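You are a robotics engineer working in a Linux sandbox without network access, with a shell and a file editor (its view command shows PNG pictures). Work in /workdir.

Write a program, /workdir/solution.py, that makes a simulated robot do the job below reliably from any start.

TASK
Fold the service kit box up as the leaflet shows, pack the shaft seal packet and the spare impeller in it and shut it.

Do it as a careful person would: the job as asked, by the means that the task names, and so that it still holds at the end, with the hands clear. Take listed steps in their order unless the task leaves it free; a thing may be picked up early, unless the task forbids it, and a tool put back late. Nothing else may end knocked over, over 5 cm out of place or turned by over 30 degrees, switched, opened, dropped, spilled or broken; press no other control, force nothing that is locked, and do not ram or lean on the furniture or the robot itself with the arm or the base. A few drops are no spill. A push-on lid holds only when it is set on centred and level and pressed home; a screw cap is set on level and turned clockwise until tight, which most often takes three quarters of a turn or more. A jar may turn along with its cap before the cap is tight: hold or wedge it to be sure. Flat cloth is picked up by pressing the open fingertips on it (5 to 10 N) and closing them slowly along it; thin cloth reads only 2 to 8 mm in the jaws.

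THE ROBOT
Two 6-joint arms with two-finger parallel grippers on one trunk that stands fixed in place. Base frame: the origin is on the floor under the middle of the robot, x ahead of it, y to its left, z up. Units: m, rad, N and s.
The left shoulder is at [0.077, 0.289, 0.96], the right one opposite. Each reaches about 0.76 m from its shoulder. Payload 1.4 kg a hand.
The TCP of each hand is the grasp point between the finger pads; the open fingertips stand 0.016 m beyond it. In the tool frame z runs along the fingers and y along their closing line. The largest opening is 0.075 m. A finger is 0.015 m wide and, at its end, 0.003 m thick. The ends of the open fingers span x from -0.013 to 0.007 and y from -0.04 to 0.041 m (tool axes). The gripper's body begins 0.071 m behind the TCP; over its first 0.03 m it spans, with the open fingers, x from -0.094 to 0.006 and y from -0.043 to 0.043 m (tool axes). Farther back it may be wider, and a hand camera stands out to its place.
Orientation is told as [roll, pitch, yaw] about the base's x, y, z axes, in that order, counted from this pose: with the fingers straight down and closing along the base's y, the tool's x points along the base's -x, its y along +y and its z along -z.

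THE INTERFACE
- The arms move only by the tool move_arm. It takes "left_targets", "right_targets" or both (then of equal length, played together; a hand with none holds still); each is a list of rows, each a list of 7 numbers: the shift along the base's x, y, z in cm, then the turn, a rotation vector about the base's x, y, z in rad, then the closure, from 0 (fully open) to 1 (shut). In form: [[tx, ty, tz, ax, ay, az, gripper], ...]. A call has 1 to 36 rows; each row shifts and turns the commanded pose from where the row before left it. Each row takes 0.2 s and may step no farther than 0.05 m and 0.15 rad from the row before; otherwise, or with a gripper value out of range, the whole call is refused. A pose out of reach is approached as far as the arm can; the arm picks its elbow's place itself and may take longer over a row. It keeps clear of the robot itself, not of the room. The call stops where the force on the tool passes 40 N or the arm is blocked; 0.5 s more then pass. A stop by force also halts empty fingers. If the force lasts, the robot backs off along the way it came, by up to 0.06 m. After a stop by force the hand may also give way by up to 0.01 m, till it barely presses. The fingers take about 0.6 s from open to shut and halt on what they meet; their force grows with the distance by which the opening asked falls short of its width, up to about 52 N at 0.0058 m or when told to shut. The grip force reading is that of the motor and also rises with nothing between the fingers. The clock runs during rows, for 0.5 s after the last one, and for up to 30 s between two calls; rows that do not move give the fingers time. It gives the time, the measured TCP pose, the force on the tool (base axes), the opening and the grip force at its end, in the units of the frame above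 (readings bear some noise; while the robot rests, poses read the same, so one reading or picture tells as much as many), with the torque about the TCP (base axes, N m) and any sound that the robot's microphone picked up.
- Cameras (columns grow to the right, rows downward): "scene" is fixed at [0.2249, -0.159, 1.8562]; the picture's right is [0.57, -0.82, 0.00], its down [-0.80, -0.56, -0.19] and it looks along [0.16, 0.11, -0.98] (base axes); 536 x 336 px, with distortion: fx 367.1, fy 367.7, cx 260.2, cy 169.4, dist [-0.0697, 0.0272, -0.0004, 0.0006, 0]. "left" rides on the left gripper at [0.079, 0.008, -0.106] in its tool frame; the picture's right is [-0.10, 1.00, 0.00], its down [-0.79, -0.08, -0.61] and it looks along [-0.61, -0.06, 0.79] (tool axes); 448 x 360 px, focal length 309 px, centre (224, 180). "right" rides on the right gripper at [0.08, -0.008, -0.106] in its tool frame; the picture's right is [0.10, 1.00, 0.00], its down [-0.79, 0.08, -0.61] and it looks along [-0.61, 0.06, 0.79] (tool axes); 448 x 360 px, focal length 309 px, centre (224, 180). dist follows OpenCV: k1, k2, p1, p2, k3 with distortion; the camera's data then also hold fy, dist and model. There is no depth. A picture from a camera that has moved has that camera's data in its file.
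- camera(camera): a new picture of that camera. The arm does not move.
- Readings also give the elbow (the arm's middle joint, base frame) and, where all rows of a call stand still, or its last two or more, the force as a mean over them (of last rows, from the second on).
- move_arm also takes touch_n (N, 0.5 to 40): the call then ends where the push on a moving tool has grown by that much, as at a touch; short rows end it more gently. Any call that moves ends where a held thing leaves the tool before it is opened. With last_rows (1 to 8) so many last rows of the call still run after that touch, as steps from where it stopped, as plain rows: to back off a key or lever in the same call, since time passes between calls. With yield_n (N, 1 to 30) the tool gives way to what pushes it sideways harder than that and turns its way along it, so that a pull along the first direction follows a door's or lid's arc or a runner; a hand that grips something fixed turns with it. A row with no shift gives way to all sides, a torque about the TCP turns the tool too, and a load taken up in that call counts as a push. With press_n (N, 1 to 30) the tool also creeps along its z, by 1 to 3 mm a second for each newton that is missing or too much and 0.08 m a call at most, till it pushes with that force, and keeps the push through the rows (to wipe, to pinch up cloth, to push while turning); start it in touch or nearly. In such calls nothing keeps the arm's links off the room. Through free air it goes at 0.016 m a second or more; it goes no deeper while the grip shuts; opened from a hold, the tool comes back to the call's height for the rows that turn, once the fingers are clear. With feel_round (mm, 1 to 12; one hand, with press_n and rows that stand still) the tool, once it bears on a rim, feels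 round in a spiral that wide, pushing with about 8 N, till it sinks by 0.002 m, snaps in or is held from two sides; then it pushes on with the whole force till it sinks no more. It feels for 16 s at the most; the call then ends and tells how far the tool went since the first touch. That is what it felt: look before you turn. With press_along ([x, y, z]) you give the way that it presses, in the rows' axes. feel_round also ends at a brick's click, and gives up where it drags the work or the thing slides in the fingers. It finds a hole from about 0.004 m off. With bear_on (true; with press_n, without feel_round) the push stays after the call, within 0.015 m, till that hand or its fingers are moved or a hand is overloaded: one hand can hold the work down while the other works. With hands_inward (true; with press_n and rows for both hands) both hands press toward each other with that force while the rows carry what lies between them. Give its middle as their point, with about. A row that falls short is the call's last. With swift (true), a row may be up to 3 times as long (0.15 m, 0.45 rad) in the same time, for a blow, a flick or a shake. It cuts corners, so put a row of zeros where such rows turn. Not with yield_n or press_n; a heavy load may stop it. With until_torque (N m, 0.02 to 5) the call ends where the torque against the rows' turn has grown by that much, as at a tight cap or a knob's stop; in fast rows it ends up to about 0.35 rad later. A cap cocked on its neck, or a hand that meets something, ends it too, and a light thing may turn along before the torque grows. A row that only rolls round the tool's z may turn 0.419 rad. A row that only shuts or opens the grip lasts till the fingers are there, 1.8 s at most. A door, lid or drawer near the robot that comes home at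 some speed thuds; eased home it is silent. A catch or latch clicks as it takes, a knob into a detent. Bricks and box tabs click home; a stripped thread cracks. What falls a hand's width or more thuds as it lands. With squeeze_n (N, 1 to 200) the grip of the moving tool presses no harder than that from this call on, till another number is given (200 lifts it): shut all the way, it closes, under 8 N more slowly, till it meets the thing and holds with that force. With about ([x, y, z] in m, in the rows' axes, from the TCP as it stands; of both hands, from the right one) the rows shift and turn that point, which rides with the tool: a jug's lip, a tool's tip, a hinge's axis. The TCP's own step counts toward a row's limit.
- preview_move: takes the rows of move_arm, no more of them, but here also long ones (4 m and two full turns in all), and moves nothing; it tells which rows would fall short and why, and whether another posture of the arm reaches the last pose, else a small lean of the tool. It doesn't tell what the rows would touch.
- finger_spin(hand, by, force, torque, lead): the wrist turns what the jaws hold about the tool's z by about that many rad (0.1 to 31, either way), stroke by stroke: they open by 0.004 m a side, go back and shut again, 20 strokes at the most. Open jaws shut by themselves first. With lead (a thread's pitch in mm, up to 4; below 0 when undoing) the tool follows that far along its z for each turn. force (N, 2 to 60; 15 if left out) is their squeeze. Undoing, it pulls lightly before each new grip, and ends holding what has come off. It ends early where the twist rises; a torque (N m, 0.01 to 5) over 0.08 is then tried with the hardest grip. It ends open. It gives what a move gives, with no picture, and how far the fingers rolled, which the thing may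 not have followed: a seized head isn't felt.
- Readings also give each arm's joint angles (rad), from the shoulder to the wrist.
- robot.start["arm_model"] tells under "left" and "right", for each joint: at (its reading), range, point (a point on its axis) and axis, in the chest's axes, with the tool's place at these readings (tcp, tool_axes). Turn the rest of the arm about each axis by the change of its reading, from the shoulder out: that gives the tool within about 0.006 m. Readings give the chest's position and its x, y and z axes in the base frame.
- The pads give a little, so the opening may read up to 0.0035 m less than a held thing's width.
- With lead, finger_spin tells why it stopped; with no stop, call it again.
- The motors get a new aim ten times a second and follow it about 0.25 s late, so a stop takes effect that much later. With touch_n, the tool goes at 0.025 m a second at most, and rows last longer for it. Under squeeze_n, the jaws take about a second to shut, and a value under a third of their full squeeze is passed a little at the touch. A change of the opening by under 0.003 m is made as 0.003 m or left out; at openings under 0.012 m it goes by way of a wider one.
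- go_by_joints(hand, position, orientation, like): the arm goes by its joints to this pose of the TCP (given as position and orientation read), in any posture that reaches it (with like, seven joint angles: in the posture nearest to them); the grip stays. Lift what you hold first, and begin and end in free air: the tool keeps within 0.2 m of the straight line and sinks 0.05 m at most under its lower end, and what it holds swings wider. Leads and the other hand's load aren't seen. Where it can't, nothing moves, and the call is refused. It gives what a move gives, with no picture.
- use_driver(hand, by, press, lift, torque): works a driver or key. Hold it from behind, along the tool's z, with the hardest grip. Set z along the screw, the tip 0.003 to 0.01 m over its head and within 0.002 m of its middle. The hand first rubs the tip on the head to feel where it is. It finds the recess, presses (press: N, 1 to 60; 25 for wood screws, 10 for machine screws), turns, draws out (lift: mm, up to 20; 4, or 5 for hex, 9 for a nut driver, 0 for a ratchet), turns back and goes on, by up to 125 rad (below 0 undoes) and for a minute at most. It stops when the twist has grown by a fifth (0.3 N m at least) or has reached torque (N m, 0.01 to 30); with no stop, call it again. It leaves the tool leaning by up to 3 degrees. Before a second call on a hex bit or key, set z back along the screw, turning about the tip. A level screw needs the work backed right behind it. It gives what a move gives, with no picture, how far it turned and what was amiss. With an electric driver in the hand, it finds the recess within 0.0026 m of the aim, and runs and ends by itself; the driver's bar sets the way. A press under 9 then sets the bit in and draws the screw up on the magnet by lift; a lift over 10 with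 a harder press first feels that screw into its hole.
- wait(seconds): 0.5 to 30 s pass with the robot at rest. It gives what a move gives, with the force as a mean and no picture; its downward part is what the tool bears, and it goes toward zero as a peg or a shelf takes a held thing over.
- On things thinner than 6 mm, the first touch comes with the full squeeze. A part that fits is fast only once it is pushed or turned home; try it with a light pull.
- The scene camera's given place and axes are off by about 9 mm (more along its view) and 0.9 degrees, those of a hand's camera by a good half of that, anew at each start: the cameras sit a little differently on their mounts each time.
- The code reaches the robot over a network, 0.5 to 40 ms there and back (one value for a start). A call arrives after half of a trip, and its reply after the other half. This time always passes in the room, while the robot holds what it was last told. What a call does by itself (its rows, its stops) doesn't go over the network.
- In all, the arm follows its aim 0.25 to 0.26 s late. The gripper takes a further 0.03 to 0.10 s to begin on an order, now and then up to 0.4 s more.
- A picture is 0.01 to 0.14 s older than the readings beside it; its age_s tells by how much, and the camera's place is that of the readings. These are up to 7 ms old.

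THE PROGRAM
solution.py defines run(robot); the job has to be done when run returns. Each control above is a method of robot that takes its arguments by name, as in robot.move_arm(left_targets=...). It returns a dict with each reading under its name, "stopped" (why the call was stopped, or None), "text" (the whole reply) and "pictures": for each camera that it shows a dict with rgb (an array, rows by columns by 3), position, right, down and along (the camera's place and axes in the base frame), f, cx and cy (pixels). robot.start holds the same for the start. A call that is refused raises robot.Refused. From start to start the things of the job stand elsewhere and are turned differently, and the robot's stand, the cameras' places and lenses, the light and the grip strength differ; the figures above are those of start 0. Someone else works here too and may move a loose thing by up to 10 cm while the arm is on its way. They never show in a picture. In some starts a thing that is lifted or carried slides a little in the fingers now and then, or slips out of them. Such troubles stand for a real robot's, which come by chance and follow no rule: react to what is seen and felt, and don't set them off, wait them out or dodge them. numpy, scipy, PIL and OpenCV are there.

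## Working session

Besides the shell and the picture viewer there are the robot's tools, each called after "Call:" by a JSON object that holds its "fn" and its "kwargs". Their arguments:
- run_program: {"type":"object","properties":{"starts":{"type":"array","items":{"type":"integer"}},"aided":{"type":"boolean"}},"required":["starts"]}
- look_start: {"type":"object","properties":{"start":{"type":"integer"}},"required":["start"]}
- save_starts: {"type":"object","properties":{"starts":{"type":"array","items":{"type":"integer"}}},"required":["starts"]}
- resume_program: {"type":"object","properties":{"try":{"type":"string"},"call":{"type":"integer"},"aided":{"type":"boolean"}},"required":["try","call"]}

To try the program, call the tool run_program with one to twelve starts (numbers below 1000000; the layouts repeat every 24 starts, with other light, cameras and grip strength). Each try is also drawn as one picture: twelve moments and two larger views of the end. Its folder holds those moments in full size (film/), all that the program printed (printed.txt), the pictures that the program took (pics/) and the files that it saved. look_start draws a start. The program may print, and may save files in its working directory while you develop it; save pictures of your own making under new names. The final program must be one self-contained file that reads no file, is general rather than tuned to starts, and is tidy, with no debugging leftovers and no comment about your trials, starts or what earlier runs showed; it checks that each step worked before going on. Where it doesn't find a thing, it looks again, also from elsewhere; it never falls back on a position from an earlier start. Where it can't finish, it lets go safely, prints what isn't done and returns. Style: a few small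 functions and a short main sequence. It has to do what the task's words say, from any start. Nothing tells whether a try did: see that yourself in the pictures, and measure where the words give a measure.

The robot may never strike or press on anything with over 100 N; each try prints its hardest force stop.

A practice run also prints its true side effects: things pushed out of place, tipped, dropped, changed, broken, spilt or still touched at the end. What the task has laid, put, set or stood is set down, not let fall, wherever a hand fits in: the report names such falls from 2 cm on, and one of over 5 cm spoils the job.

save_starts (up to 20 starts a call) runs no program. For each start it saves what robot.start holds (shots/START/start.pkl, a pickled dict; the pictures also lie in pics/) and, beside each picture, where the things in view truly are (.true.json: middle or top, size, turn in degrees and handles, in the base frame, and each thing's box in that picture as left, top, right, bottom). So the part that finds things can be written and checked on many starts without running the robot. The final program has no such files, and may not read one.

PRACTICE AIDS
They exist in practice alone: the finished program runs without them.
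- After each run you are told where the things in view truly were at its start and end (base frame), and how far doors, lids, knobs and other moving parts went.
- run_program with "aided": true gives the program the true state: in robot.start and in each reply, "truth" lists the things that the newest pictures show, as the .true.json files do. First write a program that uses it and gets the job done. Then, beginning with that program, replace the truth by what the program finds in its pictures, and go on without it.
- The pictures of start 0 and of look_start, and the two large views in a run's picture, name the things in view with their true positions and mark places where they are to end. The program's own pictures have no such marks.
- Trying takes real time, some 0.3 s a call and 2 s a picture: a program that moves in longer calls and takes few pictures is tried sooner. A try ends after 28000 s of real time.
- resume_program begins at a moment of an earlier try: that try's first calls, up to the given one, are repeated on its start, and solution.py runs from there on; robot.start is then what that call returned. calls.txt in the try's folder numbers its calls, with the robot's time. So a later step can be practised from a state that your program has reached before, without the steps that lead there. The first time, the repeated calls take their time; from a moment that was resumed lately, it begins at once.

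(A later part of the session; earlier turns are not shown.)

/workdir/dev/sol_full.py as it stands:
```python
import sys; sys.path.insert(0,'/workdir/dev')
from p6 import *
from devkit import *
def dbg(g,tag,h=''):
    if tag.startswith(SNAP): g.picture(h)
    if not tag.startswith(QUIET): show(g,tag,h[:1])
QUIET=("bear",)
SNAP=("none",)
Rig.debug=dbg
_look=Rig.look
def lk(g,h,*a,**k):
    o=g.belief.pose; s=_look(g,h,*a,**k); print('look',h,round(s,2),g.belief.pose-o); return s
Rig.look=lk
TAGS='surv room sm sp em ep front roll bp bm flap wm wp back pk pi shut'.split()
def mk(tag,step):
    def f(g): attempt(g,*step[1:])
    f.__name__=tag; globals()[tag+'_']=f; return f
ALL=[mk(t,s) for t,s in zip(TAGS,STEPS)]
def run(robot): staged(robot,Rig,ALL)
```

Call:
{"fn": "run_program", "kwargs": {"starts": [1200,1201,1202,1203,1204,1205,1206,1207,1208,1209,1210,1211]}}

```text
start 1200: the program ran to its end; ended at 1183 s after 607 calls; force stops 0; side effects: none; picture: runs/126_start1200/film.png
truly, at the start (base frame, m): service kit box middle [0.338, 0.105, 0.741], turned 45.0 degrees; shaft seal packet middle [0.613, -0.237, 0.749], turned -173.0 degrees; service kit box inside top [0.337, 0.106, 0.743], turned 45.0 degrees; spare impeller middle [0.562, -0.062, 0.748], turned 34.0 degrees; service kit box left back ear middle [0.186, 0.096, 0.741], turned to 0.0 degrees (shut 90.0, open 0.0); service kit box left side middle [0.259, 0.024, 0.741], turned to -0.0 degrees (shut 90.0, open 0.0); service kit box back wall middle [0.265, 0.177, 0.741], turned to -0.0 degrees (shut 90.0, open 0.0); service kit box left lid wing middle [0.121, 0.175, 0.741], turned to 0.0 degrees (shut 90.0, open 0.0); service kit box left front ear middle [0.332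, -0.048, 0.741], turned to -0.0 degrees (shut 90.0, open 0.0); service kit box lid middle [0.195, 0.246, 0.741], turned to 0.0 degrees (shut 90.0, open 0.0); service kit box front wall middle [0.412, 0.032, 0.741], turned to -0.0 degrees (shut 90.0, open 0.0); service kit box right back ear middle [0.344, 0.257, 0.741], turned to 0.0 degrees (shut 90.0, open 0.0); service kit box right side middle [0.418, 0.185, 0.741], turned to -0.0 degrees (shut 90.0, open 0.0); service kit box wall top middle [0.433, 0.011, 0.741], turned to -0.0 degrees (shut 90.0, open 0.0); service kit box inner wall middle [0.454, -0.009, 0.741], turned to -0.0 degrees (shut 90.0, open 0.0); service kit box right lid wing middle [0.264, 0.321, 0.741], turned to 0.0 degrees (shut 90.0, open 0.0)
truly, at the end (base frame, m): service kit box middle [0.405, 0.023, 0.741], turned 2.0 degrees; shaft seal packet middle [0.441, 0.03, 0.752], turned -177.0 degrees; service kit box inside top [0.405, 0.025, 0.743], turned 2.0 degrees; spare impeller middle [0.369, 0.024, 0.751], turned 3.0 degrees; service kit box wall top middle [0.408, -0.051, 0.795], turned to 87.0 degrees (shut 90.0, open 0.0); service kit box front wall middle [0.408, -0.054, 0.768], turned to 89.5 degrees (shut 90.0, open 0.0); service kit box inner wall middle [0.408, -0.047, 0.769], turned to 92.2 degrees (shut 90.0, open 0.0); service kit box lid flap middle [0.407, -0.042, 0.774], turned to 87.7 degrees (shut 90.0, open 0.0); service kit box right front ear middle [0.465, -0.048, 0.768], turned to 89.6 degrees (shut 90.0, open 0.0); service kit box left back ear middle [0.345, 0.094, 0.768], turned to 89.5 degrees (shut 90.0, open 0.0); leaflet middle [0.608, 0.331, 0.873], turned -62.0 degrees; service kit box left side middle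 [0.318, 0.019, 0.768], turned to 89.8 degrees (shut 90.0, open 0.0); service kit box left lid wing middle [0.324, 0.023, 0.775], turned to 92.8 degrees (shut 90.0, open 0.0); service kit box lid middle [0.404, 0.03, 0.795], turned to 92.0 degrees (shut 90.0, open 0.0); service kit box right back ear middle [0.459, 0.099, 0.768], turned to 89.5 degrees (shut 90.0, open 0.0); service kit box right lid wing middle [0.484, 0.03, 0.775], turned to 96.9 degrees (shut 90.0, open 0.0)
truly, parts that move: service kit box left back ear turns from 90 (shut) to 0 (open) degrees: 0 at the start, -48.1 to 148.9 on the way, 89.5 at the end; service kit box left side turns from 90 (shut) to 0 (open) degrees: -0 at the start, -0 to 151.8 on the way, 89.8 at the end; service kit box back wall turns from 90 (shut) to 0 (open) degrees: -0 at the start, -2.6 to 90.5 on the way, 87.6 at the end; service kit box left lid wing turns from 90 (shut) to 0 (open) degrees: 0 at the start, 0 to 160.1 on the way, 92.8 at the end; service kit box left front ear turns from 90 (shut) to 0 (open) degrees: -0 at the start, -48.1 to 147.9 on the way, 89.6 at the end; service kit box lid turns from 90 (shut) to 0 (open) degrees: 0 at the start, -0.6 to 92.2 on the way, 92 at the end; service kit box front wall turns from 90 (shut) to 0 (open) degrees: -0 at the start, -0 to 90.5 on the way, 89.5 at the end; service kit box right back ear turns from 90 (shut) to 0 (open) degrees: 0 at the start, -50.6 to 147.2 on the way, 89.5 at the end

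start 1201: the program ran to its end; ended at 1392 s after 709 calls; force stops 0; side effects: none; picture: runs/126_start1201/film.png
truly, at the start (base frame, m): service kit box middle [0.421, 0.169, 0.741], turned 25.0 degrees; shaft seal packet middle [0.524, -0.183, 0.749], turned -166.0 degrees; service kit box inside top [0.42, 0.171, 0.743], turned 25.0 degrees; spare impeller middle [0.451, -0.123, 0.748], turned 144.0 degrees; service kit box left side middle [0.319, 0.121, 0.741], turned to -0.0 degrees (shut 90.0, open 0.0); service kit box left back ear middle [0.275, 0.214, 0.741], turned to 0.0 degrees (shut 90.0, open 0.0); service kit box back wall middle [0.377, 0.263, 0.741], turned to -0.0 degrees (shut 90.0, open 0.0); service kit box left front ear middle [0.363, 0.028, 0.741], turned to -0.0 degrees (shut 90.0, open 0.0); service kit box left lid wing middle [0.241, 0.31, 0.741], turned to 0.0 degrees (shut 90.0, open 0.0); service kit box front wall middle [0.465, 0.076, 0.741], turned to -0.0 degrees (shut 90.0, open 0.0); service kit box lid middle [0.335, 0.351, 0.741], turned to 0.0 degrees (shut 90.0, open 0.0); service kit box wall top middle [0.478, 0.049, 0.741], turned to -0.0 degrees (shut 90.0, open 0.0); service kit box right side middle [0.523, 0.218, 0.741], turned to -0.0 degrees (shut 90.0, open 0.0); service kit box inner wall middle [0.491, 0.023, 0.741], turned to -0.0 degrees (shut 90.0, open 0.0); service kit box right back ear middle [0.479, 0.311, 0.741], turned to 0.0 degrees (shut 90.0, open 0.0); service kit box right lid wing middle [0.426, 0.398, 0.741], turned to 0.0 degrees (shut 90.0, open 0.0)
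truly, at the end (base frame, m): service kit box middle [0.436, 0.061, 0.741], turned 10.0 degrees; shaft seal packet middle [0.53, -0.245, 0.749], turned -170.0 degrees; service kit box inside top [0.436, 0.063, 0.743], turned 10.0 degrees; spare impeller middle [0.613, -0.326, 0.748], turned 113.0 degrees; service kit box lid flap middle [0.385, 0.343, 0.759], turned to 51.8 degrees (shut 90.0, open 0.0); service kit box left lid wing middle [0.321, 0.248, 0.762], turned to 97.9 degrees (shut 90.0, open 0.0); service kit box lid middle [0.4, 0.259, 0.742], turned to -0.0 degrees (shut 90.0, open 0.0); service kit box right lid wing middle [0.477, 0.276, 0.761], turned to 98.9 degrees (shut 90.0, open 0.0); service kit box left back ear middle [0.366, 0.124, 0.768], turned to 86.9 degrees (shut 90.0, open 0.0); service kit box back wall middle [0.417, 0.163, 0.742], turned to 0.0 degrees (shut 90.0, open 0.0); leaflet middle [0.614, 0.429, 0.873], turned -37.0 degrees; service kit box wall top middle [0.449, -0.011, 0.795], turned to 89.5 degrees (shut 90.0, open 0.0); service kit box front wall middle [0.45, -0.015, 0.768], turned to 89.5 degrees (shut 90.0, open 0.0); service kit box right back ear middle [0.479, 0.145, 0.768], turned to 86.5 degrees (shut 90.0, open 0.0); service kit box left side middle [0.351, 0.046, 0.768], turned to 90.1 degrees (shut 90.0, open 0.0)
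truly, parts that move: service kit box left side turns from 90 (shut) to 0 (open) degrees: -0 at the start, -0 to 149.9 on the way, 90.1 at the end; service kit box left back ear turns from 90 (shut) to 0 (open) degrees: 0 at the start, -40.9 to 147 on the way, 86.9 at the end; service kit box back wall turns from 90 (shut) to 0 (open) degrees: -0 at the start, -2.2 to 0.2 on the way, 0 at the end; service kit box left front ear turns from 90 (shut) to 0 (open) degrees: -0 at the start, -41 to 148 on the way, 89.6 at the end; service kit box left lid wing turns from 90 (shut) to 0 (open) degrees: 0 at the start, 0 to 170.1 on the way, 97.9 at the end; service kit box front wall turns from 90 (shut) to 0 (open) degrees: -0 at the start, -0 to 90.5 on the way, 89.5 at the end; service kit box lid turns from 90 (shut) to 0 (open) degrees: 0 at the start, -0.2 to 3.4 on the way, -0 at the end; service kit box wall top turns from 90 (shut) to 0 (open) degrees: -0 at the start, -0.1 to 98.4 on the way, 89.5 at the end
Not done, as the lid's flap was missed: fold the back wall up; pack the seal packet; pack the impeller; shut the lid

start 1202: the program ran to its end; ended at 1272 s after 638 calls; force stops 0; side effects: none; picture: runs/126_start1202/film.png
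truly, at the start (base frame, m): service kit box middle [0.512, 0.149, 0.741], turned 35.0 degrees; shaft seal packet middle [0.584, -0.113, 0.749], turned -133.0 degrees; service kit box inside top [0.511, 0.151, 0.743], turned 35.0 degrees; spare impeller middle [0.399, -0.137, 0.748], turned 58.0 degrees; service kit box left lid wing middle [0.311, 0.26, 0.741], turned to 0.0 degrees (shut 90.0, open 0.0); service kit box left back ear middle [0.36, 0.17, 0.741], turned to 0.0 degrees (shut 90.0, open 0.0); service kit box lid middle [0.398, 0.315, 0.741], turned to -0.0 degrees (shut 90.0, open 0.0); service kit box back wall middle [0.453, 0.235, 0.741], turned to -0.0 degrees (shut 90.0, open 0.0); service kit box left side middle [0.418, 0.085, 0.741], turned to -0.0 degrees (shut 90.0, open 0.0); service kit box lid flap middle [0.345, 0.392, 0.741], turned to 0.0 degrees (shut 90.0, open 0.0); service kit box right lid wing middle [0.48, 0.376, 0.741], turned to 0.0 degrees (shut 90.0, open 0.0); service kit box right back ear middle [0.547, 0.298, 0.741], turned to 0.0 degrees (shut 90.0, open 0.0); service kit box left front ear middle [0.477, 0.001, 0.741], turned to -0.0 degrees (shut 90.0, open 0.0); service kit box right side middle [0.605, 0.214, 0.741], turned to -0.0 degrees (shut 90.0, open 0.0); service kit box front wall middle [0.57, 0.064, 0.741], turned to -0.0 degrees (shut 90.0, open 0.0); service kit box wall top middle [0.587, 0.04, 0.741], turned to -0.0 degrees (shut 90.0, open 0.0)
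truly, at the end (base frame, m): service kit box middle [0.424, 0.041, 0.741], turned 6.0 degrees; shaft seal packet middle [0.457, 0.046, 0.752], turned -174.0 degrees; service kit box inside top [0.424, 0.042, 0.743], turned 6.0 degrees; spare impeller middle [0.385, 0.037, 0.751], turned 58.0 degrees; service kit box wall top middle [0.432, -0.032, 0.795], turned to 87.5 degrees (shut 90.0, open 0.0); service kit box front wall middle [0.432, -0.036, 0.768], turned to 89.5 degrees (shut 90.0, open 0.0); service kit box left back ear middle [0.36, 0.108, 0.768], turned to 89.5 degrees (shut 90.0, open 0.0); service kit box inner wall middle [0.431, -0.029, 0.769], turned to 91.7 degrees (shut 90.0, open 0.0); service kit box lid flap middle [0.431, -0.024, 0.773], turned to 87.5 degrees (shut 90.0, open 0.0); service kit box back wall middle [0.416, 0.118, 0.768], turned to 87.6 degrees (shut 90.0, open 0.0); service kit box right front ear middle [0.489, -0.026, 0.768], turned to 89.6 degrees (shut 90.0, open 0.0); service kit box left side middle [0.338, 0.032, 0.768], turned to 90.3 degrees (shut 90.0, open 0.0); service kit box left lid wing middle [0.342, 0.036, 0.774], turned to 89.1 degrees (shut 90.0, open 0.0); service kit box right back ear middle [0.473, 0.12, 0.768], turned to 89.5 degrees (shut 90.0, open 0.0); service kit box lid middle [0.423, 0.048, 0.795], turned to 92.2 degrees (shut 90.0, open 0.0)
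truly, parts that move: service kit box left lid wing turns from 90 (shut) to 0 (open) degrees: 0 at the start, 0 to 153.5 on the way, 89.1 at the end; service kit box left back ear turns from 90 (shut) to 0 (open) degrees: 0 at the start, -51.6 to 147.2 on the way, 89.5 at the end; service kit box lid turns from 90 (shut) to 0 (open) degrees: -0 at the start, -0.6 to 92.2 on the way, 92.2 at the end; service kit box back wall turns from 90 (shut) to 0 (open) degrees: -0 at the start, -1.2 to 90.5 on the way, 87.6 at the end; service kit box left side turns from 90 (shut) to 0 (open) degrees: -0 at the start, -0.1 to 152.8 on the way, 90.3 at the end; service kit box lid flap turns from 90 (shut) to 0 (open) degrees: 0 at the start, 0 to 131.7 on the way, 87.5 at the end; service kit box right lid wing turns from 90 (shut) to 0 (open) degrees: 0 at the start, 0 to 167.8 on the way, 95.3 at the end; service kit box right back ear turns from 90 (shut) to 0 (open) degrees: 0 at the start, -64.9 to 147.5 on the way, 89.5 at the end

start 1203: the program ran to its end; ended at 1213 s after 616 calls; force stops 0; side effects: none; picture: runs/126_start1203/film.png
truly, at the start (base frame, m): service kit box middle [0.377, 0.13, 0.741], turned 60.0 degrees; shaft seal packet middle [0.538, -0.136, 0.749], turned -14.0 degrees; service kit box inside top [0.376, 0.13, 0.743], turned 60.0 degrees; spare impeller middle [0.641, -0.002, 0.748], turned -165.0 degrees; service kit box right back ear middle [0.344, 0.278, 0.741], turned to 0.0 degrees (shut 90.0, open 0.0); service kit box right side middle [0.433, 0.228, 0.741], turned to -0.0 degrees (shut 90.0, open 0.0); service kit box back wall middle [0.287, 0.181, 0.741], turned to -0.0 degrees (shut 90.0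, open 0.0); service kit box right lid wing middle [0.25, 0.319, 0.741], turned to 0.0 degrees (shut 90.0, open 0.0); service kit box right front ear middle [0.522, 0.177, 0.741], turned to -0.0 degrees (shut 90.0, open 0.0); service kit box lid middle [0.202, 0.229, 0.741], turned to 0.0 degrees (shut 90.0, open 0.0); service kit box front wall middle [0.467, 0.079, 0.741], turned to -0.0 degrees (shut 90.0, open 0.0); service kit box left back ear middle [0.232, 0.082, 0.741], turned to 0.0 degrees (shut 90.0, open 0.0); service kit box left side middle [0.321, 0.031, 0.741], turned to -0.0 degrees (shut 90.0, open 0.0); service kit box wall top middle [0.493, 0.064, 0.741], turned to -0.0 degrees (shut 90.0, open 0.0); service kit box inner wall middle [0.519, 0.05, 0.741], turned to -0.0 degrees (shut 90.0, open 0.0); service kit box left lid wing middle [0.149, 0.141, 0.741], turned to 0.0 degrees (shut 90.0, open 0.0)
truly, at the end (base frame, m): service kit box middle [0.429, 0.054, 0.741], turned 8.0 degrees; shaft seal packet middle [0.46, 0.063, 0.752], turned 8.0 degrees; service kit box inside top [0.428, 0.056, 0.743], turned 8.0 degrees; spare impeller middle [0.393, 0.051, 0.751], turned 180.0 degrees; service kit box wall top middle [0.439, -0.019, 0.795], turned to 87.8 degrees (shut 90.0, open 0.0); leaflet middle [0.589, 0.451, 0.873], turned -30.0 degrees; service kit box front wall middle [0.439, -0.022, 0.768], turned to 89.5 degrees (shut 90.0, open 0.0); service kit box left back ear middle [0.362, 0.119, 0.768], turned to 89.5 degrees (shut 90.0, open 0.0); service kit box inner wall middle [0.438, -0.015, 0.769], turned to 91.4 degrees (shut 90.0, open 0.0); service kit box lid flap middle [0.438, -0.01, 0.773], turned to 87.6 degrees (shut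 90.0, open 0.0); service kit box right front ear middle [0.496, -0.01, 0.768], turned to 89.6 degrees (shut 90.0, open 0.0); service kit box left side middle [0.343, 0.042, 0.768], turned to 90.1 degrees (shut 90.0, open 0.0); service kit box right back ear middle [0.475, 0.135, 0.768], turned to 89.5 degrees (shut 90.0, open 0.0); service kit box lid middle [0.428, 0.061, 0.795], turned to 92.1 degrees (shut 90.0, open 0.0)
truly, parts that move: service kit box right back ear turns from 90 (shut) to 0 (open) degrees: 0 at the start, -70.6 to 147.3 on the way, 89.5 at the end; service kit box right side turns from 90 (shut) to 0 (open) degrees: -0 at the start, -0 to 158.6 on the way, 89.6 at the end; service kit box back wall turns from 90 (shut) to 0 (open) degrees: -0 at the start, -1.3 to 90.5 on the way, 87.6 at the end; service kit box right lid wing turns from 90 (shut) to 0 (open) degrees: 0 at the start, 0 to 170.6 on the way, 98.5 at the end; service kit box right front ear turns from 90 (shut) to 0 (open) degrees: -0 at the start, -69.7 to 147.4 on the way, 89.6 at the end; service kit box lid turns from 90 (shut) to 0 (open) degrees: 0 at the start, -0.7 to 92.7 on the way, 92.1 at the end; service kit box front wall turns from 90 (shut) to 0 (open) degrees: -0 at the start, -0.1 to 90.5 on the way, 89.5 at the end; service kit box left back ear turns from 90 (shut) to 0 (open) degrees: 0 at the start, -59.5 to 148.1 on the way, 89.5 at the end

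start 1204: the program ran to its end; ended at 1099 s after 546 calls; force stops 0; side effects: none; picture: runs/126_start1204/film.png
truly, at the start (base frame, m): service kit box middle [0.439, 0.086, 0.741], turned 70.0 degrees; shaft seal packet middle [0.528, -0.173, 0.749], turned 122.0 degrees; service kit box inside top [0.437, 0.086, 0.743], turned 70.0 degrees; spare impeller middle [0.729, -0.173, 0.748], turned -75.0 degrees; service kit box back wall middle [0.342, 0.121, 0.741], turned to -0.0 degrees (shut 90.0, open 0.0); service kit box right back ear middle [0.381, 0.227, 0.741], turned to 0.0 degrees (shut 90.0, open 0.0); service kit box right lid wing middle [0.281, 0.252, 0.741], turned to 0.0 degrees (shut 90.0, open 0.0); service kit box lid middle [0.25, 0.154, 0.741], turned to -0.0 degrees (shut 90.0, open 0.0); service kit box right side middle [0.477, 0.192, 0.741], turned to -0.0 degrees (shut 90.0, open 0.0); service kit box left back ear middle [0.304, 0.014, 0.741], turned to 0.0 degrees (shut 90.0, open 0.0); service kit box left lid wing middle [0.212, 0.059, 0.741], turned to 0.0 degrees (shut 90.0, open 0.0); service kit box lid flap middle [0.162, 0.186, 0.741], turned to -0.0 degrees (shut 90.0, open 0.0); service kit box left side middle [0.4, -0.021, 0.741], turned to -0.0 degrees (shut 90.0, open 0.0); service kit box right front ear middle [0.574, 0.157, 0.741], turned to -0.0 degrees (shut 90.0, open 0.0); service kit box front wall middle [0.536, 0.05, 0.741], turned to -0.0 degrees (shut 90.0, open 0.0); service kit box wall top middle [0.564, 0.04, 0.741], turned to -0.0 degrees (shut 90.0, open 0.0)
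truly, at the end (base frame, m): service kit box middle [0.426, 0.002, 0.741], turned 2.0 degrees; shaft seal packet middle [0.454, 0.008, 0.752], turned -177.0 degrees; service kit box inside top [0.426, 0.004, 0.743], turned 2.0 degrees; spare impeller middle [0.391, 0.006, 0.751], turned -94.0 degrees; service kit box wall top middle [0.429, -0.071, 0.795], turned to 81.1 degrees (shut 90.0, open 0.0); service kit box front wall middle [0.429, -0.074, 0.768], turned to 89.5 degrees (shut 90.0, open 0.0); service kit box inner wall middle [0.428, -0.067, 0.769], turned to 98.0 degrees (shut 90.0, open 0.0); service kit box lid flap middle [0.428, -0.063, 0.773], turned to 87.6 degrees (shut 90.0, open 0.0); service kit box right front ear middle [0.486, -0.069, 0.768], turned to 89.6 degrees (shut 90.0, open 0.0); service kit box left side middle [0.339, -0.001, 0.768], turned to 89.9 degrees (shut 90.0, open 0.0); service kit box lid middle [0.426, 0.01, 0.795], turned to 92.1 degrees (shut 90.0, open 0.0); service kit box left back ear middle [0.366, 0.074, 0.768], turned to 89.5 degrees (shut 90.0, open 0.0); leaflet middle [0.651, 0.378, 0.873], turned -28.0 degrees; service kit box right lid wing middle [0.506, 0.009, 0.775], turned to 95.5 degrees (shut 90.0, open 0.0); service kit box right side middle [0.512, 0.006, 0.768], turned to 89.6 degrees (shut 90.0, open 0.0)
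truly, parts that move: service kit box back wall turns from 90 (shut) to 0 (open) degrees: -0 at the start, -1 to 90.5 on the way, 87.6 at the end; service kit box right back ear turns from 90 (shut) to 0 (open) degrees: 0 at the start, -47.2 to 146.9 on the way, 89.5 at the end; service kit box right lid wing turns from 90 (shut) to 0 (open) degrees: 0 at the start, 0 to 166.6 on the way, 95.5 at the end; service kit box lid turns from 90 (shut) to 0 (open) degrees: -0 at the start, -0.6 to 92.2 on the way, 92.1 at the end; service kit box right side turns from 90 (shut) to 0 (open) degrees: -0 at the start, -0 to 151.6 on the way, 89.6 at the end; service kit box left back ear turns from 90 (shut) to 0 (open) degrees: 0 at the start, -48.1 to 148 on the way, 89.5 at the end; service kit box left lid wing turns from 90 (shut) to 0 (open) degrees: 0 at the start, 0 to 160.4 on the way, 92.9 at the end; service kit box lid flap turns from 90 (shut) to 0 (open) degrees: -0 at the start, -0 to 132.6 on the way, 87.6 at the end

start 1205: the program ran to its end; ended at 1288 s after 654 calls; force stops 0; side effects: none; picture: runs/126_start1205/film.png
truly, at the start (base frame, m): service kit box middle [0.399, 0.084, 0.741], turned 22.0 degrees; shaft seal packet middle [0.713, 0.063, 0.749], turned -166.0 degrees; service kit box inside top [0.398, 0.086, 0.743], turned 22.0 degrees; spare impeller middle [0.543, -0.14, 0.748], turned 6.0 degrees; service kit box left back ear middle [0.256, 0.137, 0.741], turned to 0.0 degrees (shut 90.0, open 0.0); service kit box left side middle [0.294, 0.042, 0.741], turned to -0.0 degrees (shut 90.0, open 0.0); service kit box back wall middle [0.36, 0.18, 0.741], turned to -0.0 degrees (shut 90.0, open 0.0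); service kit box left lid wing middle [0.227, 0.235, 0.741], turned to 0.0 degrees (shut 90.0, open 0.0); service kit box lid middle [0.323, 0.271, 0.741], turned to 0.0 degrees (shut 90.0, open 0.0); service kit box left front ear middle [0.333, -0.053, 0.741], turned to -0.0 degrees (shut 90.0, open 0.0); service kit box front wall middle [0.438, -0.011, 0.741], turned to -0.0 degrees (shut 90.0, open 0.0); service kit box right back ear middle [0.465, 0.222, 0.741], turned to 0.0 degrees (shut 90.0, open 0.0); service kit box right side middle [0.504, 0.127, 0.741], turned to -0.0 degrees (shut 90.0, open 0.0); service kit box wall top middle [0.449, -0.039, 0.741], turned to -0.0 degrees (shut 90.0, open 0.0); service kit box right lid wing middle [0.417, 0.312, 0.741], turned to 0.0 degrees (shut 90.0, open 0.0); service kit box inner wall middle [0.46, -0.066, 0.741], turned to -0.0 degrees (shut 90.0, open 0.0)
truly, at the end (base frame, m): service kit box middle [0.421, -0.003, 0.741], turned 1.0 degrees; shaft seal packet middle [0.453, 0.001, 0.752], turned -178.0 degrees; service kit box inside top [0.421, -0.001, 0.743], turned 1.0 degrees; spare impeller middle [0.38, -0.004, 0.751], turned -25.0 degrees; leaflet middle [0.541, 0.438, 0.873], turned -33.0 degrees; service kit box wall top middle [0.422, -0.076, 0.795], turned to 85.1 degrees (shut 90.0, open 0.0); service kit box front wall middle [0.422, -0.08, 0.768], turned to 89.5 degrees (shut 90.0, open 0.0); service kit box inner wall middle [0.422, -0.073, 0.769], turned to 94.1 degrees (shut 90.0, open 0.0); service kit box lid flap middle [0.422, -0.068, 0.773], turned to 87.6 degrees (shut 90.0, open 0.0); service kit box right front ear middle [0.479, -0.075, 0.768], turned to 89.6 degrees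 (shut 90.0, open 0.0); service kit box left side middle [0.334, -0.004, 0.768], turned to 89.8 degrees (shut 90.0, open 0.0); service kit box left lid wing middle [0.34, 0.0, 0.775], turned to 93.7 degrees (shut 90.0, open 0.0); service kit box lid middle [0.421, 0.004, 0.795], turned to 92.1 degrees (shut 90.0, open 0.0); service kit box left back ear middle [0.362, 0.07, 0.768], turned to 89.5 degrees (shut 90.0, open 0.0); service kit box right lid wing middle [0.5, 0.002, 0.775], turned to 97.1 degrees (shut 90.0, open 0.0); service kit box back wall middle [0.419, 0.075, 0.768], turned to 87.6 degrees (shut 90.0, open 0.0)
truly, parts that move: service kit box left back ear turns from 90 (shut) to 0 (open) degrees: 0 at the start, -53.6 to 147.4 on the way, 89.5 at the end; service kit box left side turns from 90 (shut) to 0 (open) degrees: -0 at the start, -0.1 to 153.5 on the way, 89.8 at the end; service kit box back wall turns from 90 (shut) to 0 (open) degrees: -0 at the start, -2.1 to 90.5 on the way, 87.6 at the end; service kit box left lid wing turns from 90 (shut) to 0 (open) degrees: 0 at the start, 0 to 162.8 on the way, 93.7 at the end; service kit box lid turns from 90 (shut) to 0 (open) degrees: 0 at the start, -0.6 to 92.2 on the way, 92.1 at the end; service kit box left front ear turns from 90 (shut) to 0 (open) degrees: -0 at the start, -53.7 to 148.7 on the way, 89.6 at the end; service kit box front wall turns from 90 (shut) to 0 (open) degrees: -0 at the start, -0 to 90.5 on the way, 89.5 at the end; service kit box right back ear turns from 90 (shut) to 0 (open) degrees: 0 at the start, -68.3 to 147.2 on the way, 89.5 at the end

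start 1206: the program ran to its end; ended at 1295 s after 617 calls; force stops 0; side effects: none; picture: runs/126_start1206/film.png
truly, at the start (base frame, m): service kit box middle [0.407, 0.17, 0.741], turned 81.0 degrees; shaft seal packet middle [0.667, 0.104, 0.749], turned -34.0 degrees; service kit box inside top [0.405, 0.17, 0.743], turned 81.0 degrees; spare impeller middle [0.67, -0.059, 0.748], turned 103.0 degrees; service kit box right back ear middle [0.323, 0.297, 0.741], turned to 0.0 degrees (shut 90.0, open 0.0); service kit box right side middle [0.424, 0.281, 0.741], turned to -0.0 degrees (shut 90.0, open 0.0); service kit box back wall middle [0.305, 0.185, 0.741], turned to -0.0 degrees (shut 90.0, open 0.0); service kit box right lid wing middle [0.22, 0.302, 0.741], turned to 0.0 degrees (shut 90.0, open 0.0); service kit box right front ear middle [0.525, 0.266, 0.741], turned to -0.0 degrees (shut 90.0, open 0.0); service kit box lid middle [0.208, 0.2, 0.741], turned to -0.0 degrees (shut 90.0, open 0.0); service kit box front wall middle [0.509, 0.154, 0.741], turned to -0.0 degrees (shut 90.0, open 0.0); service kit box wall top middle [0.538, 0.149, 0.741], turned to -0.0 degrees (shut 90.0, open 0.0); service kit box left back ear middle [0.288, 0.074, 0.741], turned to 0.0 degrees (shut 90.0, open 0.0); service kit box left side middle [0.39, 0.058, 0.741], turned to -0.0 degrees (shut 90.0, open 0.0); service kit box inner wall middle [0.567, 0.145, 0.741], turned to -0.0 degrees (shut 90.0, open 0.0); service kit box left lid wing middle [0.189, 0.1, 0.741], turned to 0.0 degrees (shut 90.0, open 0.0)
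truly, at the end (base frame, m): service kit box middle [0.426, 0.05, 0.741], turned 7.0 degrees; shaft seal packet middle [0.455, 0.055, 0.752], turned 7.0 degrees; service kit box inside top [0.426, 0.051, 0.743], turned 7.0 degrees; spare impeller middle [0.387, 0.043, 0.751], turned 87.0 degrees; service kit box wall top middle [0.435, -0.023, 0.795], turned to 86.8 degrees (shut 90.0, open 0.0); service kit box front wall middle [0.436, -0.026, 0.768], turned to 89.5 degrees (shut 90.0, open 0.0); service kit box left back ear middle [0.36, 0.115, 0.768], turned to 89.5 degrees (shut 90.0, open 0.0); service kit box inner wall middle [0.435, -0.019, 0.769], turned to 92.5 degrees (shut 90.0, open 0.0); service kit box lid flap middle [0.434, -0.015, 0.772], turned to 87.1 degrees (shut 90.0, open 0.0); service kit box back wall middle [0.416, 0.127, 0.768], turned to 87.6 degrees (shut 90.0, open 0.0); service kit box right front ear middle [0.492, -0.016, 0.768], turned to 89.6 degrees (shut 90.0, open 0.0); service kit box left side middle [0.34, 0.039, 0.768], turned to 90.3 degrees (shut 90.0, open 0.0); service kit box left lid wing middle [0.345, 0.043, 0.774], turned to 92.8 degrees (shut 90.0, open 0.0); service kit box right back ear middle [0.474, 0.13, 0.768], turned to 89.5 degrees (shut 90.0, open 0.0); service kit box lid middle [0.425, 0.057, 0.794], turned to 92.7 degrees (shut 90.0, open 0.0)
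truly, parts that move: service kit box right back ear turns from 90 (shut) to 0 (open) degrees: 0 at the start, -53.8 to 147.1 on the way, 89.5 at the end; service kit box right side turns from 90 (shut) to 0 (open) degrees: -0 at the start, -0 to 153.5 on the way, 89.6 at the end; service kit box back wall turns from 90 (shut) to 0 (open) degrees: -0 at the start, -1.1 to 90.5 on the way, 87.6 at the end; service kit box right lid wing turns from 90 (shut) to 0 (open) degrees: 0 at the start, 0 to 166.7 on the way, 96 at the end; service kit box right front ear turns from 90 (shut) to 0 (open) degrees: -0 at the start, -53.9 to 147.1 on the way, 89.6 at the end; service kit box lid turns from 90 (shut) to 0 (open) degrees: -0 at the start, -0.5 to 92.7 on the way, 92.7 at the end; service kit box front wall turns from 90 (shut) to 0 (open) degrees: -0 at the start, -0 to 90.5 on the way, 89.5 at the end; service kit box wall top turns from 90 (shut) to 0 (open) degrees: -0 at the start, -0 to 98.5 on the way, 86.8 at the end

start 1207: the program ran to its end; ended at 1173 s after 591 calls; force stops 0; side effects: none; picture: runs/126_start1207/film.png
truly, at the start (base frame, m): service kit box middle [0.505, 0.152, 0.741], turned 30.0 degrees; shaft seal packet middle [0.485, -0.172, 0.749], turned 76.0 degrees; service kit box inside top [0.504, 0.154, 0.743], turned 30.0 degrees; spare impeller middle [0.357, -0.129, 0.748], turned -65.0 degrees; service kit box left back ear middle [0.356, 0.185, 0.741], turned to 0.0 degrees (shut 90.0, open 0.0); service kit box left lid wing middle [0.314, 0.279, 0.741], turned to 0.0 degrees (shut 90.0, open 0.0); service kit box left side middle [0.406, 0.096, 0.741], turned to -0.0 degrees (shut 90.0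, open 0.0); service kit box back wall middle [0.453, 0.242, 0.741], turned to -0.0 degrees (shut 90.0, open 0.0); service kit box lid middle [0.405, 0.327, 0.741], turned to 0.0 degrees (shut 90.0, open 0.0); service kit box left front ear middle [0.457, 0.007, 0.741], turned to -0.0 degrees (shut 90.0, open 0.0); service kit box lid flap middle [0.358, 0.408, 0.741], turned to 0.0 degrees (shut 90.0, open 0.0); service kit box front wall middle [0.556, 0.063, 0.741], turned to -0.0 degrees (shut 90.0, open 0.0); service kit box right back ear middle [0.552, 0.297, 0.741], turned to 0.0 degrees (shut 90.0, open 0.0); service kit box right lid wing middle [0.492, 0.381, 0.741], turned to 0.0 degrees (shut 90.0, open 0.0); service kit box wall top middle [0.571, 0.037, 0.741], turned to -0.0 degrees (shut 90.0, open 0.0); service kit box right side middle [0.603, 0.208, 0.741], turned to -0.0 degrees (shut 90.0, open 0.0)
truly, at the end (base frame, m): service kit box middle [0.426, 0.051, 0.741], turned 9.0 degrees; shaft seal packet middle [0.462, 0.061, 0.752], turned 9.0 degrees; service kit box inside top [0.426, 0.053, 0.743], turned 9.0 degrees; spare impeller middle [0.389, 0.046, 0.751], turned -94.0 degrees; service kit box wall top middle [0.437, -0.021, 0.795], turned to 86.0 degrees (shut 90.0, open 0.0); service kit box front wall middle [0.438, -0.024, 0.768], turned to 89.5 degrees (shut 90.0, open 0.0); service kit box inner wall middle [0.437, -0.017, 0.769], turned to 93.2 degrees (shut 90.0, open 0.0); service kit box lid flap middle [0.436, -0.013, 0.773], turned to 87.4 degrees (shut 90.0, open 0.0); service kit box left back ear middle [0.358, 0.115, 0.768], turned to 89.5 degrees (shut 90.0, open 0.0); service kit box left side middle [0.34, 0.038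, 0.768], turned to 89.9 degrees (shut 90.0, open 0.0); service kit box right front ear middle [0.494, -0.012, 0.768], turned to 89.6 degrees (shut 90.0, open 0.0); service kit box left lid wing middle [0.345, 0.042, 0.774], turned to 91.4 degrees (shut 90.0, open 0.0); service kit box right back ear middle [0.471, 0.133, 0.768], turned to 89.5 degrees (shut 90.0, open 0.0); service kit box lid middle [0.425, 0.058, 0.794], turned to 92.3 degrees (shut 90.0, open 0.0)
truly, parts that move: service kit box left back ear turns from 90 (shut) to 0 (open) degrees: 0 at the start, -52.2 to 147.1 on the way, 89.5 at the end; service kit box left lid wing turns from 90 (shut) to 0 (open) degrees: 0 at the start, 0 to 158.9 on the way, 91.4 at the end; service kit box left side turns from 90 (shut) to 0 (open) degrees: -0 at the start, -0 to 153.1 on the way, 89.9 at the end; service kit box back wall turns from 90 (shut) to 0 (open) degrees: -0 at the start, -2.6 to 90.5 on the way, 87.6 at the end; service kit box lid turns from 90 (shut) to 0 (open) degrees: 0 at the start, -0.6 to 92.3 on the way, 92.3 at the end; service kit box left front ear turns from 90 (shut) to 0 (open) degrees: -0 at the start, -52.3 to 148.1 on the way, 89.6 at the end; service kit box lid flap turns from 90 (shut) to 0 (open) degrees: 0 at the start, 0 to 133.2 on the way, 87.4 at the end; service kit box front wall turns from 90 (shut) to 0 (open) degrees: -0 at the start, -0 to 90.5 on the way, 89.5 at the end

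start 1208: the program ran to its end; ended at 1369 s after 681 calls; force stops 0; side effects: none; picture: runs/126_start1208/film.png
truly, at the start (base frame, m): service kit box middle [0.388, 0.226, 0.741], turned 28.0 degrees; shaft seal packet middle [0.597, 0.011, 0.749], turned 83.0 degrees; service kit box inside top [0.387, 0.227, 0.743], turned 28.0 degrees; spare impeller middle [0.521, -0.056, 0.748], turned 74.0 degrees; service kit box left back ear middle [0.24, 0.263, 0.741], turned to 0.0 degrees (shut 90.0, open 0.0); service kit box back wall middle [0.34, 0.317, 0.741], turned to -0.0 degrees (shut 90.0, open 0.0); service kit box left side middle [0.288, 0.172, 0.741], turned to -0.0 degrees (shut 90.0, open 0.0); service kit box left lid wing middle [0.202, 0.358, 0.741], turned to 0.0 degrees (shut 90.0, open 0.0); service kit box lid middle [0.293, 0.403, 0.741], turned to 0.0 degrees (shut 90.0, open 0.0); service kit box right back ear middle [0.44, 0.369, 0.741], turned to 0.0 degrees (shut 90.0, open 0.0); service kit box left front ear middle [0.337, 0.082, 0.741], turned to -0.0 degrees (shut 90.0, open 0.0); service kit box right lid wing middle [0.382, 0.454, 0.741], turned to 0.0 degrees (shut 90.0, open 0.0); service kit box right side middle [0.488, 0.279, 0.741], turned to -0.0 degrees (shut 90.0, open 0.0); service kit box front wall middle [0.437, 0.135, 0.741], turned to -0.0 degrees (shut 90.0, open 0.0); service kit box wall top middle [0.451, 0.108, 0.741], turned to -0.0 degrees (shut 90.0, open 0.0); service kit box inner wall middle [0.465, 0.082, 0.741], turned to -0.0 degrees (shut 90.0, open 0.0)
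truly, at the end (base frame, m): service kit box middle [0.425, 0.044, 0.741], turned 9.0 degrees; shaft seal packet middle [0.456, 0.052, 0.752], turned 5.0 degrees; service kit box inside top [0.425, 0.045, 0.743], turned 9.0 degrees; spare impeller middle [0.39, 0.043, 0.751], turned 60.0 degrees; service kit box wall top middle [0.436, -0.029, 0.795], turned to 84.6 degrees (shut 90.0, open 0.0); service kit box front wall middle [0.436, -0.032, 0.768], turned to 89.5 degrees (shut 90.0, open 0.0); service kit box inner wall middle [0.435, -0.025, 0.769], turned to 94.6 degrees (shut 90.0, open 0.0); service kit box lid flap middle [0.435, -0.021, 0.774], turned to 87.8 degrees (shut 90.0, open 0.0); service kit box left back ear middle [0.357, 0.108, 0.768], turned to 89.5 degrees (shut 90.0, open 0.0); leaflet middle [0.593, 0.562, 0.873], turned -32.0 degrees; service kit box left side middle [0.339, 0.031, 0.768], turned to 89.5 degrees (shut 90.0, open 0.0); service kit box right front ear middle [0.493, -0.02, 0.768], turned to 89.6 degrees (shut 90.0, open 0.0); service kit box right back ear middle [0.47, 0.125, 0.768], turned to 89.5 degrees (shut 90.0, open 0.0); service kit box lid middle [0.424, 0.051, 0.795], turned to 91.9 degrees (shut 90.0, open 0.0)
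truly, parts that move: service kit box left back ear turns from 90 (shut) to 0 (open) degrees: 0 at the start, -31.5 to 147.9 on the way, 89.5 at the end; service kit box back wall turns from 90 (shut) to 0 (open) degrees: -0 at the start, -1.5 to 90.5 on the way, 87.6 at the end; service kit box left side turns from 90 (shut) to 0 (open) degrees: -0 at the start, -0.1 to 147.7 on the way, 89.5 at the end; service kit box left lid wing turns from 90 (shut) to 0 (open) degrees: 0 at the start, 0 to 165.6 on the way, 95.6 at the end; service kit box lid turns from 90 (shut) to 0 (open) degrees: 0 at the start, -0.7 to 92.2 on the way, 91.9 at the end; service kit box right back ear turns from 90 (shut) to 0 (open) degrees: 0 at the start, -65.5 to 147.4 on the way, 89.5 at the end; service kit box left front ear turns from 90 (shut) to 0 (open) degrees: -0 at the start, -31.6 to 147.9 on the way, 89.6 at the end; service kit box right lid wing turns from 90 (shut) to 0 (open) degrees: 0 at the start, 0 to 172 on the way, 99.2 at the end

start 1209: the program ran to its end; ended at 1230 s after 630 calls; force stops 0; side effects: none; picture: runs/126_start1209/film.png
truly, at the start (base frame, m): service kit box middle [0.285, 0.142, 0.741], turned 40.0 degrees; shaft seal packet middle [0.557, -0.002, 0.749], turned -164.0 degrees; service kit box inside top [0.284, 0.143, 0.743], turned 40.0 degrees; spare impeller middle [0.445, -0.078, 0.748], turned -162.0 degrees; service kit box right side middle [0.372, 0.214, 0.741], turned to -0.0 degrees (shut 90.0, open 0.0); service kit box right back ear middle [0.307, 0.293, 0.741], turned to 0.0 degrees (shut 90.0, open 0.0); service kit box back wall middle [0.219, 0.222, 0.741], turned to -0.0 degrees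 (shut 90.0, open 0.0); service kit box right front ear middle [0.438, 0.135, 0.741], turned to -0.0 degrees (shut 90.0, open 0.0); service kit box right lid wing middle [0.233, 0.365, 0.741], turned to 0.0 degrees (shut 90.0, open 0.0); service kit box front wall middle [0.351, 0.063, 0.741], turned to -0.0 degrees (shut 90.0, open 0.0); service kit box lid middle [0.157, 0.297, 0.741], turned to 0.0 degrees (shut 90.0, open 0.0); service kit box wall top middle [0.37, 0.04, 0.741], turned to -0.0 degrees (shut 90.0, open 0.0); service kit box left side middle [0.198, 0.07, 0.741], turned to -0.0 degrees (shut 90.0, open 0.0); service kit box left back ear middle [0.133, 0.149, 0.741], turned to 0.0 degrees (shut 90.0, open 0.0); leaflet middle [0.555, 0.391, 0.873], turned -41.0 degrees; service kit box inner wall middle [0.389, 0.017, 0.741], turned to -0.0 degrees (shut 90.0, open 0.0)
truly, at the end (base frame, m): service kit box middle [0.436, -0.034, 0.741], turned 0.0 degrees; shaft seal packet middle [0.467, -0.032, 0.752], turned -179.0 degrees; service kit box inside top [0.436, -0.032, 0.743], turned 0.0 degrees; spare impeller middle [0.399, -0.033, 0.751], turned 168.0 degrees; service kit box wall top middle [0.436, -0.107, 0.795], turned to 84.1 degrees (shut 90.0, open 0.0); service kit box front wall middle [0.436, -0.111, 0.768], turned to 89.5 degrees (shut 90.0, open 0.0); service kit box inner wall middle [0.436, -0.104, 0.769], turned to 95.0 degrees (shut 90.0, open 0.0); service kit box lid flap middle [0.436, -0.099, 0.774], turned to 87.8 degrees (shut 90.0, open 0.0); leaflet middle [0.555, 0.391, 0.873], turned -41.0 degrees; service kit box right front ear middle [0.493, -0.107, 0.768], turned to 89.6 degrees (shut 90.0, open 0.0); service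 kit box left side middle [0.349, -0.034, 0.768], turned to 89.7 degrees (shut 90.0, open 0.0); service kit box lid middle [0.436, -0.027, 0.795], turned to 91.9 degrees (shut 90.0, open 0.0); service kit box right lid wing middle [0.517, -0.03, 0.775], turned to 92.6 degrees (shut 90.0, open 0.0); service kit box right side middle [0.522, -0.034, 0.768], turned to 89.5 degrees (shut 90.0, open 0.0); service kit box left back ear middle [0.378, 0.04, 0.768], turned to 89.5 degrees (shut 90.0, open 0.0); service kit box back wall middle [0.436, 0.044, 0.768], turned to 87.6 degrees (shut 90.0, open 0.0)
truly, parts that move: service kit box right side turns from 90 (shut) to 0 (open) degrees: -0 at the start, -0 to 149.6 on the way, 89.5 at the end; service kit box right back ear turns from 90 (shut) to 0 (open) degrees: 0 at the start, -39.5 to 147.5 on the way, 89.5 at the end; service kit box back wall turns from 90 (shut) to 0 (open) degrees: -0 at the start, -2.9 to 90.5 on the way, 87.6 at the end; service kit box right front ear turns from 90 (shut) to 0 (open) degrees: -0 at the start, -39.6 to 147.2 on the way, 89.6 at the end; service kit box right lid wing turns from 90 (shut) to 0 (open) degrees: 0 at the start, 0 to 159.8 on the way, 92.6 at the end; service kit box front wall turns from 90 (shut) to 0 (open) degrees: -0 at the start, -0 to 90.5 on the way, 89.5 at the end; service kit box lid turns from 90 (shut) to 0 (open) degrees: 0 at the start, -0.6 to 92.2 on the way, 91.9 at the end; service kit box wall top turns from 90 (shut) to 0 (open) degrees: -0 at the start, -0.2 to 98.5 on the way, 84.1 at the end

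start 1210: the program ran to its end; ended at 1281 s after 664 calls; force stops 0; side effects: none; picture: runs/126_start1210/film.png
truly, at the start (base frame, m): service kit box middle [0.338, 0.235, 0.741], turned 23.0 degrees; shaft seal packet middle [0.645, 0.043, 0.749], turned 147.0 degrees; service kit box inside top [0.338, 0.237, 0.743], turned 23.0 degrees; spare impeller middle [0.451, -0.03, 0.748], turned 95.0 degrees; service kit box back wall middle [0.298, 0.33, 0.741], turned to -0.0 degrees (shut 90.0, open 0.0); service kit box left side middle [0.234, 0.191, 0.741], turned to -0.0 degrees (shut 90.0, open 0.0); service kit box left back ear middle [0.195, 0.286, 0.741], turned to 0.0 degrees (shut 90.0, open 0.0); service kit box front wall middle [0.379, 0.14, 0.741], turned to -0.0 degrees (shut 90.0, open 0.0); service kit box right side middle [0.443, 0.279, 0.741], turned to -0.0 degrees (shut 90.0, open 0.0); service kit box right back ear middle [0.403, 0.373, 0.741], turned to 0.0 degrees (shut 90.0, open 0.0); service kit box left front ear middle [0.274, 0.097, 0.741], turned to -0.0 degrees (shut 90.0, open 0.0); service kit box lid middle [0.26, 0.421, 0.741], turned to 0.0 degrees (shut 90.0, open 0.0); service kit box wall top middle [0.39, 0.112, 0.741], turned to -0.0 degrees (shut 90.0, open 0.0); service kit box left lid wing middle [0.165, 0.384, 0.741], turned to 0.0 degrees (shut 90.0, open 0.0); service kit box right front ear middle [0.482, 0.184, 0.741], turned to -0.0 degrees (shut 90.0, open 0.0); service kit box inner wall middle [0.402, 0.085, 0.741], turned to -0.0 degrees (shut 90.0, open 0.0)
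truly, at the end (base frame, m): service kit box middle [0.42, 0.054, 0.741], turned 8.0 degrees; shaft seal packet middle [0.453, 0.059, 0.752], turned -173.0 degrees; service kit box inside top [0.419, 0.056, 0.743], turned 8.0 degrees; spare impeller middle [0.385, 0.051, 0.751], turned 139.0 degrees; leaflet middle [0.549, 0.477, 0.873], turned -54.0 degrees; service kit box wall top middle [0.43, -0.018, 0.795], turned to 86.4 degrees (shut 90.0, open 0.0); service kit box left back ear middle [0.352, 0.119, 0.768], turned to 89.5 degrees (shut 90.0, open 0.0); service kit box front wall middle [0.431, -0.022, 0.768], turned to 89.5 degrees (shut 90.0, open 0.0); service kit box inner wall middle [0.43, -0.015, 0.769], turned to 92.8 degrees (shut 90.0, open 0.0); service kit box lid flap middle [0.429, -0.01, 0.772], turned to 87.4 degrees (shut 90.0, open 0.0); service kit box right front ear middle [0.487, -0.01, 0.768], turned to 89.6 degrees (shut 90.0, open 0.0); service kit box right back ear middle [0.466, 0.135, 0.768], turned to 89.5 degrees (shut 90.0, open 0.0); service kit box left side middle [0.334, 0.042, 0.768], turned to 90.2 degrees (shut 90.0, open 0.0); service kit box lid middle [0.419, 0.061, 0.794], turned to 92.4 degrees (shut 90.0, open 0.0)
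truly, parts that move: service kit box back wall turns from 90 (shut) to 0 (open) degrees: -0 at the start, -1.7 to 90.5 on the way, 87.6 at the end; service kit box left side turns from 90 (shut) to 0 (open) degrees: -0 at the start, -0.1 to 147.9 on the way, 90.2 at the end; service kit box left back ear turns from 90 (shut) to 0 (open) degrees: 0 at the start, -32.4 to 148.2 on the way, 89.5 at the end; service kit box front wall turns from 90 (shut) to 0 (open) degrees: -0 at the start, -0 to 90.5 on the way, 89.5 at the end; service kit box right side turns from 90 (shut) to 0 (open) degrees: -0 at the start, -0 to 158.3 on the way, 89.6 at the end; service kit box right back ear turns from 90 (shut) to 0 (open) degrees: 0 at the start, -69.6 to 147.2 on the way, 89.5 at the end; service kit box left front ear turns from 90 (shut) to 0 (open) degrees: -0 at the start, -32.5 to 148.5 on the way, 89.6 at the end; service kit box lid turns from 90 (shut) to 0 (open) degrees: 0 at the start, -0.7 to 92.5 on the way, 92.4 at the end

start 1211: the program ran to its end; ended at 719 s after 349 calls; force stops 0; side effects: none; picture: runs/126_start1211/film.png
truly, at the start (base frame, m): service kit box middle [0.321, 0.095, 0.741], turned 35.0 degrees; shaft seal packet middle [0.615, -0.089, 0.749], turned -44.0 degrees; service kit box inside top [0.32, 0.096, 0.743], turned 35.0 degrees; spare impeller middle [0.589, -0.188, 0.748], turned -150.0 degrees; service kit box back wall middle [0.262, 0.179, 0.741], turned to -0.0 degrees (shut 90.0, open 0.0); service kit box right side middle [0.414, 0.16, 0.741], turned to -0.0 degrees (shut 90.0, open 0.0); service kit box right back ear middle [0.354, 0.244, 0.741], turned to 0.0 degrees (shut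 90.0, open 0.0); service kit box left side middle [0.229, 0.029, 0.741], turned to -0.0 degrees (shut 90.0, open 0.0); service kit box front wall middle [0.381, 0.01, 0.741], turned to -0.0 degrees (shut 90.0, open 0.0); service kit box left back ear middle [0.17, 0.113, 0.741], turned to 0.0 degrees (shut 90.0, open 0.0); service kit box lid middle [0.205, 0.259, 0.741], turned to 0.0 degrees (shut 90.0, open 0.0); service kit box right front ear middle [0.472, 0.076, 0.741], turned to -0.0 degrees (shut 90.0, open 0.0); service kit box wall top middle [0.398, -0.014, 0.741], turned to -0.0 degrees (shut 90.0, open 0.0); service kit box right lid wing middle [0.287, 0.321, 0.741], turned to 0.0 degrees (shut 90.0, open 0.0); service kit box left front ear middle [0.288, -0.054, 0.741], turned to -0.0 degrees (shut 90.0, open 0.0); service kit box inner wall middle [0.415, -0.038, 0.741], turned to -0.0 degrees (shut 90.0, open 0.0)
truly, at the end (base frame, m): service kit box middle [0.414, 0.024, 0.741], turned 59.0 degrees; shaft seal packet middle [0.55, -0.313, 0.749], turned 3.0 degrees; service kit box inside top [0.413, 0.025, 0.743], turned 59.0 degrees; spare impeller middle [0.589, -0.188, 0.748], turned -150.0 degrees; service kit box right lid wing middle [0.291, 0.217, 0.742], turned to 0.2 degrees (shut 90.0, open 0.0); service kit box left front ear middle [0.446, -0.123, 0.754], turned to -0.0 degrees (shut 90.0, open 0.0); service kit box lid flap middle [0.162, 0.175, 0.742], turned to 0.1 degrees (shut 90.0, open 0.0); service kit box left side middle [0.358, -0.071, 0.754], turned to 27.5 degrees (shut 90.0, open 0.0); service kit box right back ear middle [0.385, 0.173, 0.742], turned to 0.2 degrees (shut 90.0, open 0.0); service kit box lid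 middle [0.242, 0.127, 0.741], turned to -0.0 degrees (shut 90.0, open 0.0); service kit box left back ear middle [0.27, -0.018, 0.754], turned to 0.2 degrees (shut 90.0, open 0.0); leaflet middle [0.592, 0.266, 0.873], turned -40.0 degrees; service kit box back wall middle [0.326, 0.077, 0.741], turned to 0.0 degrees (shut 90.0, open 0.0); service kit box right side middle [0.473, 0.121, 0.742], turned to 0.2 degrees (shut 90.0, open 0.0); service kit box front wall middle [0.503, -0.029, 0.742], turned to 0.0 degrees (shut 90.0, open 0.0); service kit box wall top middle [0.529, -0.045, 0.742], turned to -0.2 degrees (shut 90.0, open 0.0)
truly, parts that move: service kit box back wall turns from 90 (shut) to 0 (open) degrees: -0 at the start, -0 to 0.1 on the way, 0 at the end; service kit box right side turns from 90 (shut) to 0 (open) degrees: -0 at the start, -0 to 0.2 on the way, 0.2 at the end; service kit box right back ear turns from 90 (shut) to 0 (open) degrees: 0 at the start, 0 to 0.2 on the way, 0.2 at the end; service kit box left side turns from 90 (shut) to 0 (open) degrees: -0 at the start, -0 to 55.9 on the way, 27.5 at the end; service kit box front wall turns from 90 (shut) to 0 (open) degrees: -0 at the start, -0.1 to 0.1 on the way, 0 at the end; service kit box left back ear turns from 90 (shut) to 0 (open) degrees: 0 at the start, 0 to 0.2 on the way, 0.2 at the end; service kit box lid turns from 90 (shut) to 0 (open) degrees: 0 at the start, -0.1 to 0 on the way, -0 at the end; service kit box right front ear turns from 90 (shut) to 0 (open) degrees: -0 at the start, -0 to -0 on the way, -0 at the end
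Not done, as the side- does not stay folded: fold the left side wall up; fold the right side wall up; turn the left front ear in; turn the right front ear in; fold the front wall up; roll the inner wall in till its tabs click; turn the right back ear in; turn the left back ear in; fold the lid's flap; fold the lid's left wing; fold the lid's right wing; fold the back wall up; pack the seal packet; pack the impeller; shut the lid
```

```bash
cd /workdir; cp dev/final.py dev/final_126.py; cp dev/sol_full.py solution.py; cat dev/sb.sh; df -h /workdir | tail -1
```

```text
#!/bin/bash
# setbacks of a batch
for d in /workdir/runs/$1_*; do echo "--- $(basename $d): $(grep -o '== [a-z]*' $d/log.txt | tail -1)"; grep -E 'SETBACK|Error|   ! ' $d/log.txt | grep -v "heard: click" | sed 's/ l:.*//' | cut -c1-${2:-170} | head -${3:-12}; done
/dev/vda        252G   11G   72G  13% /
```

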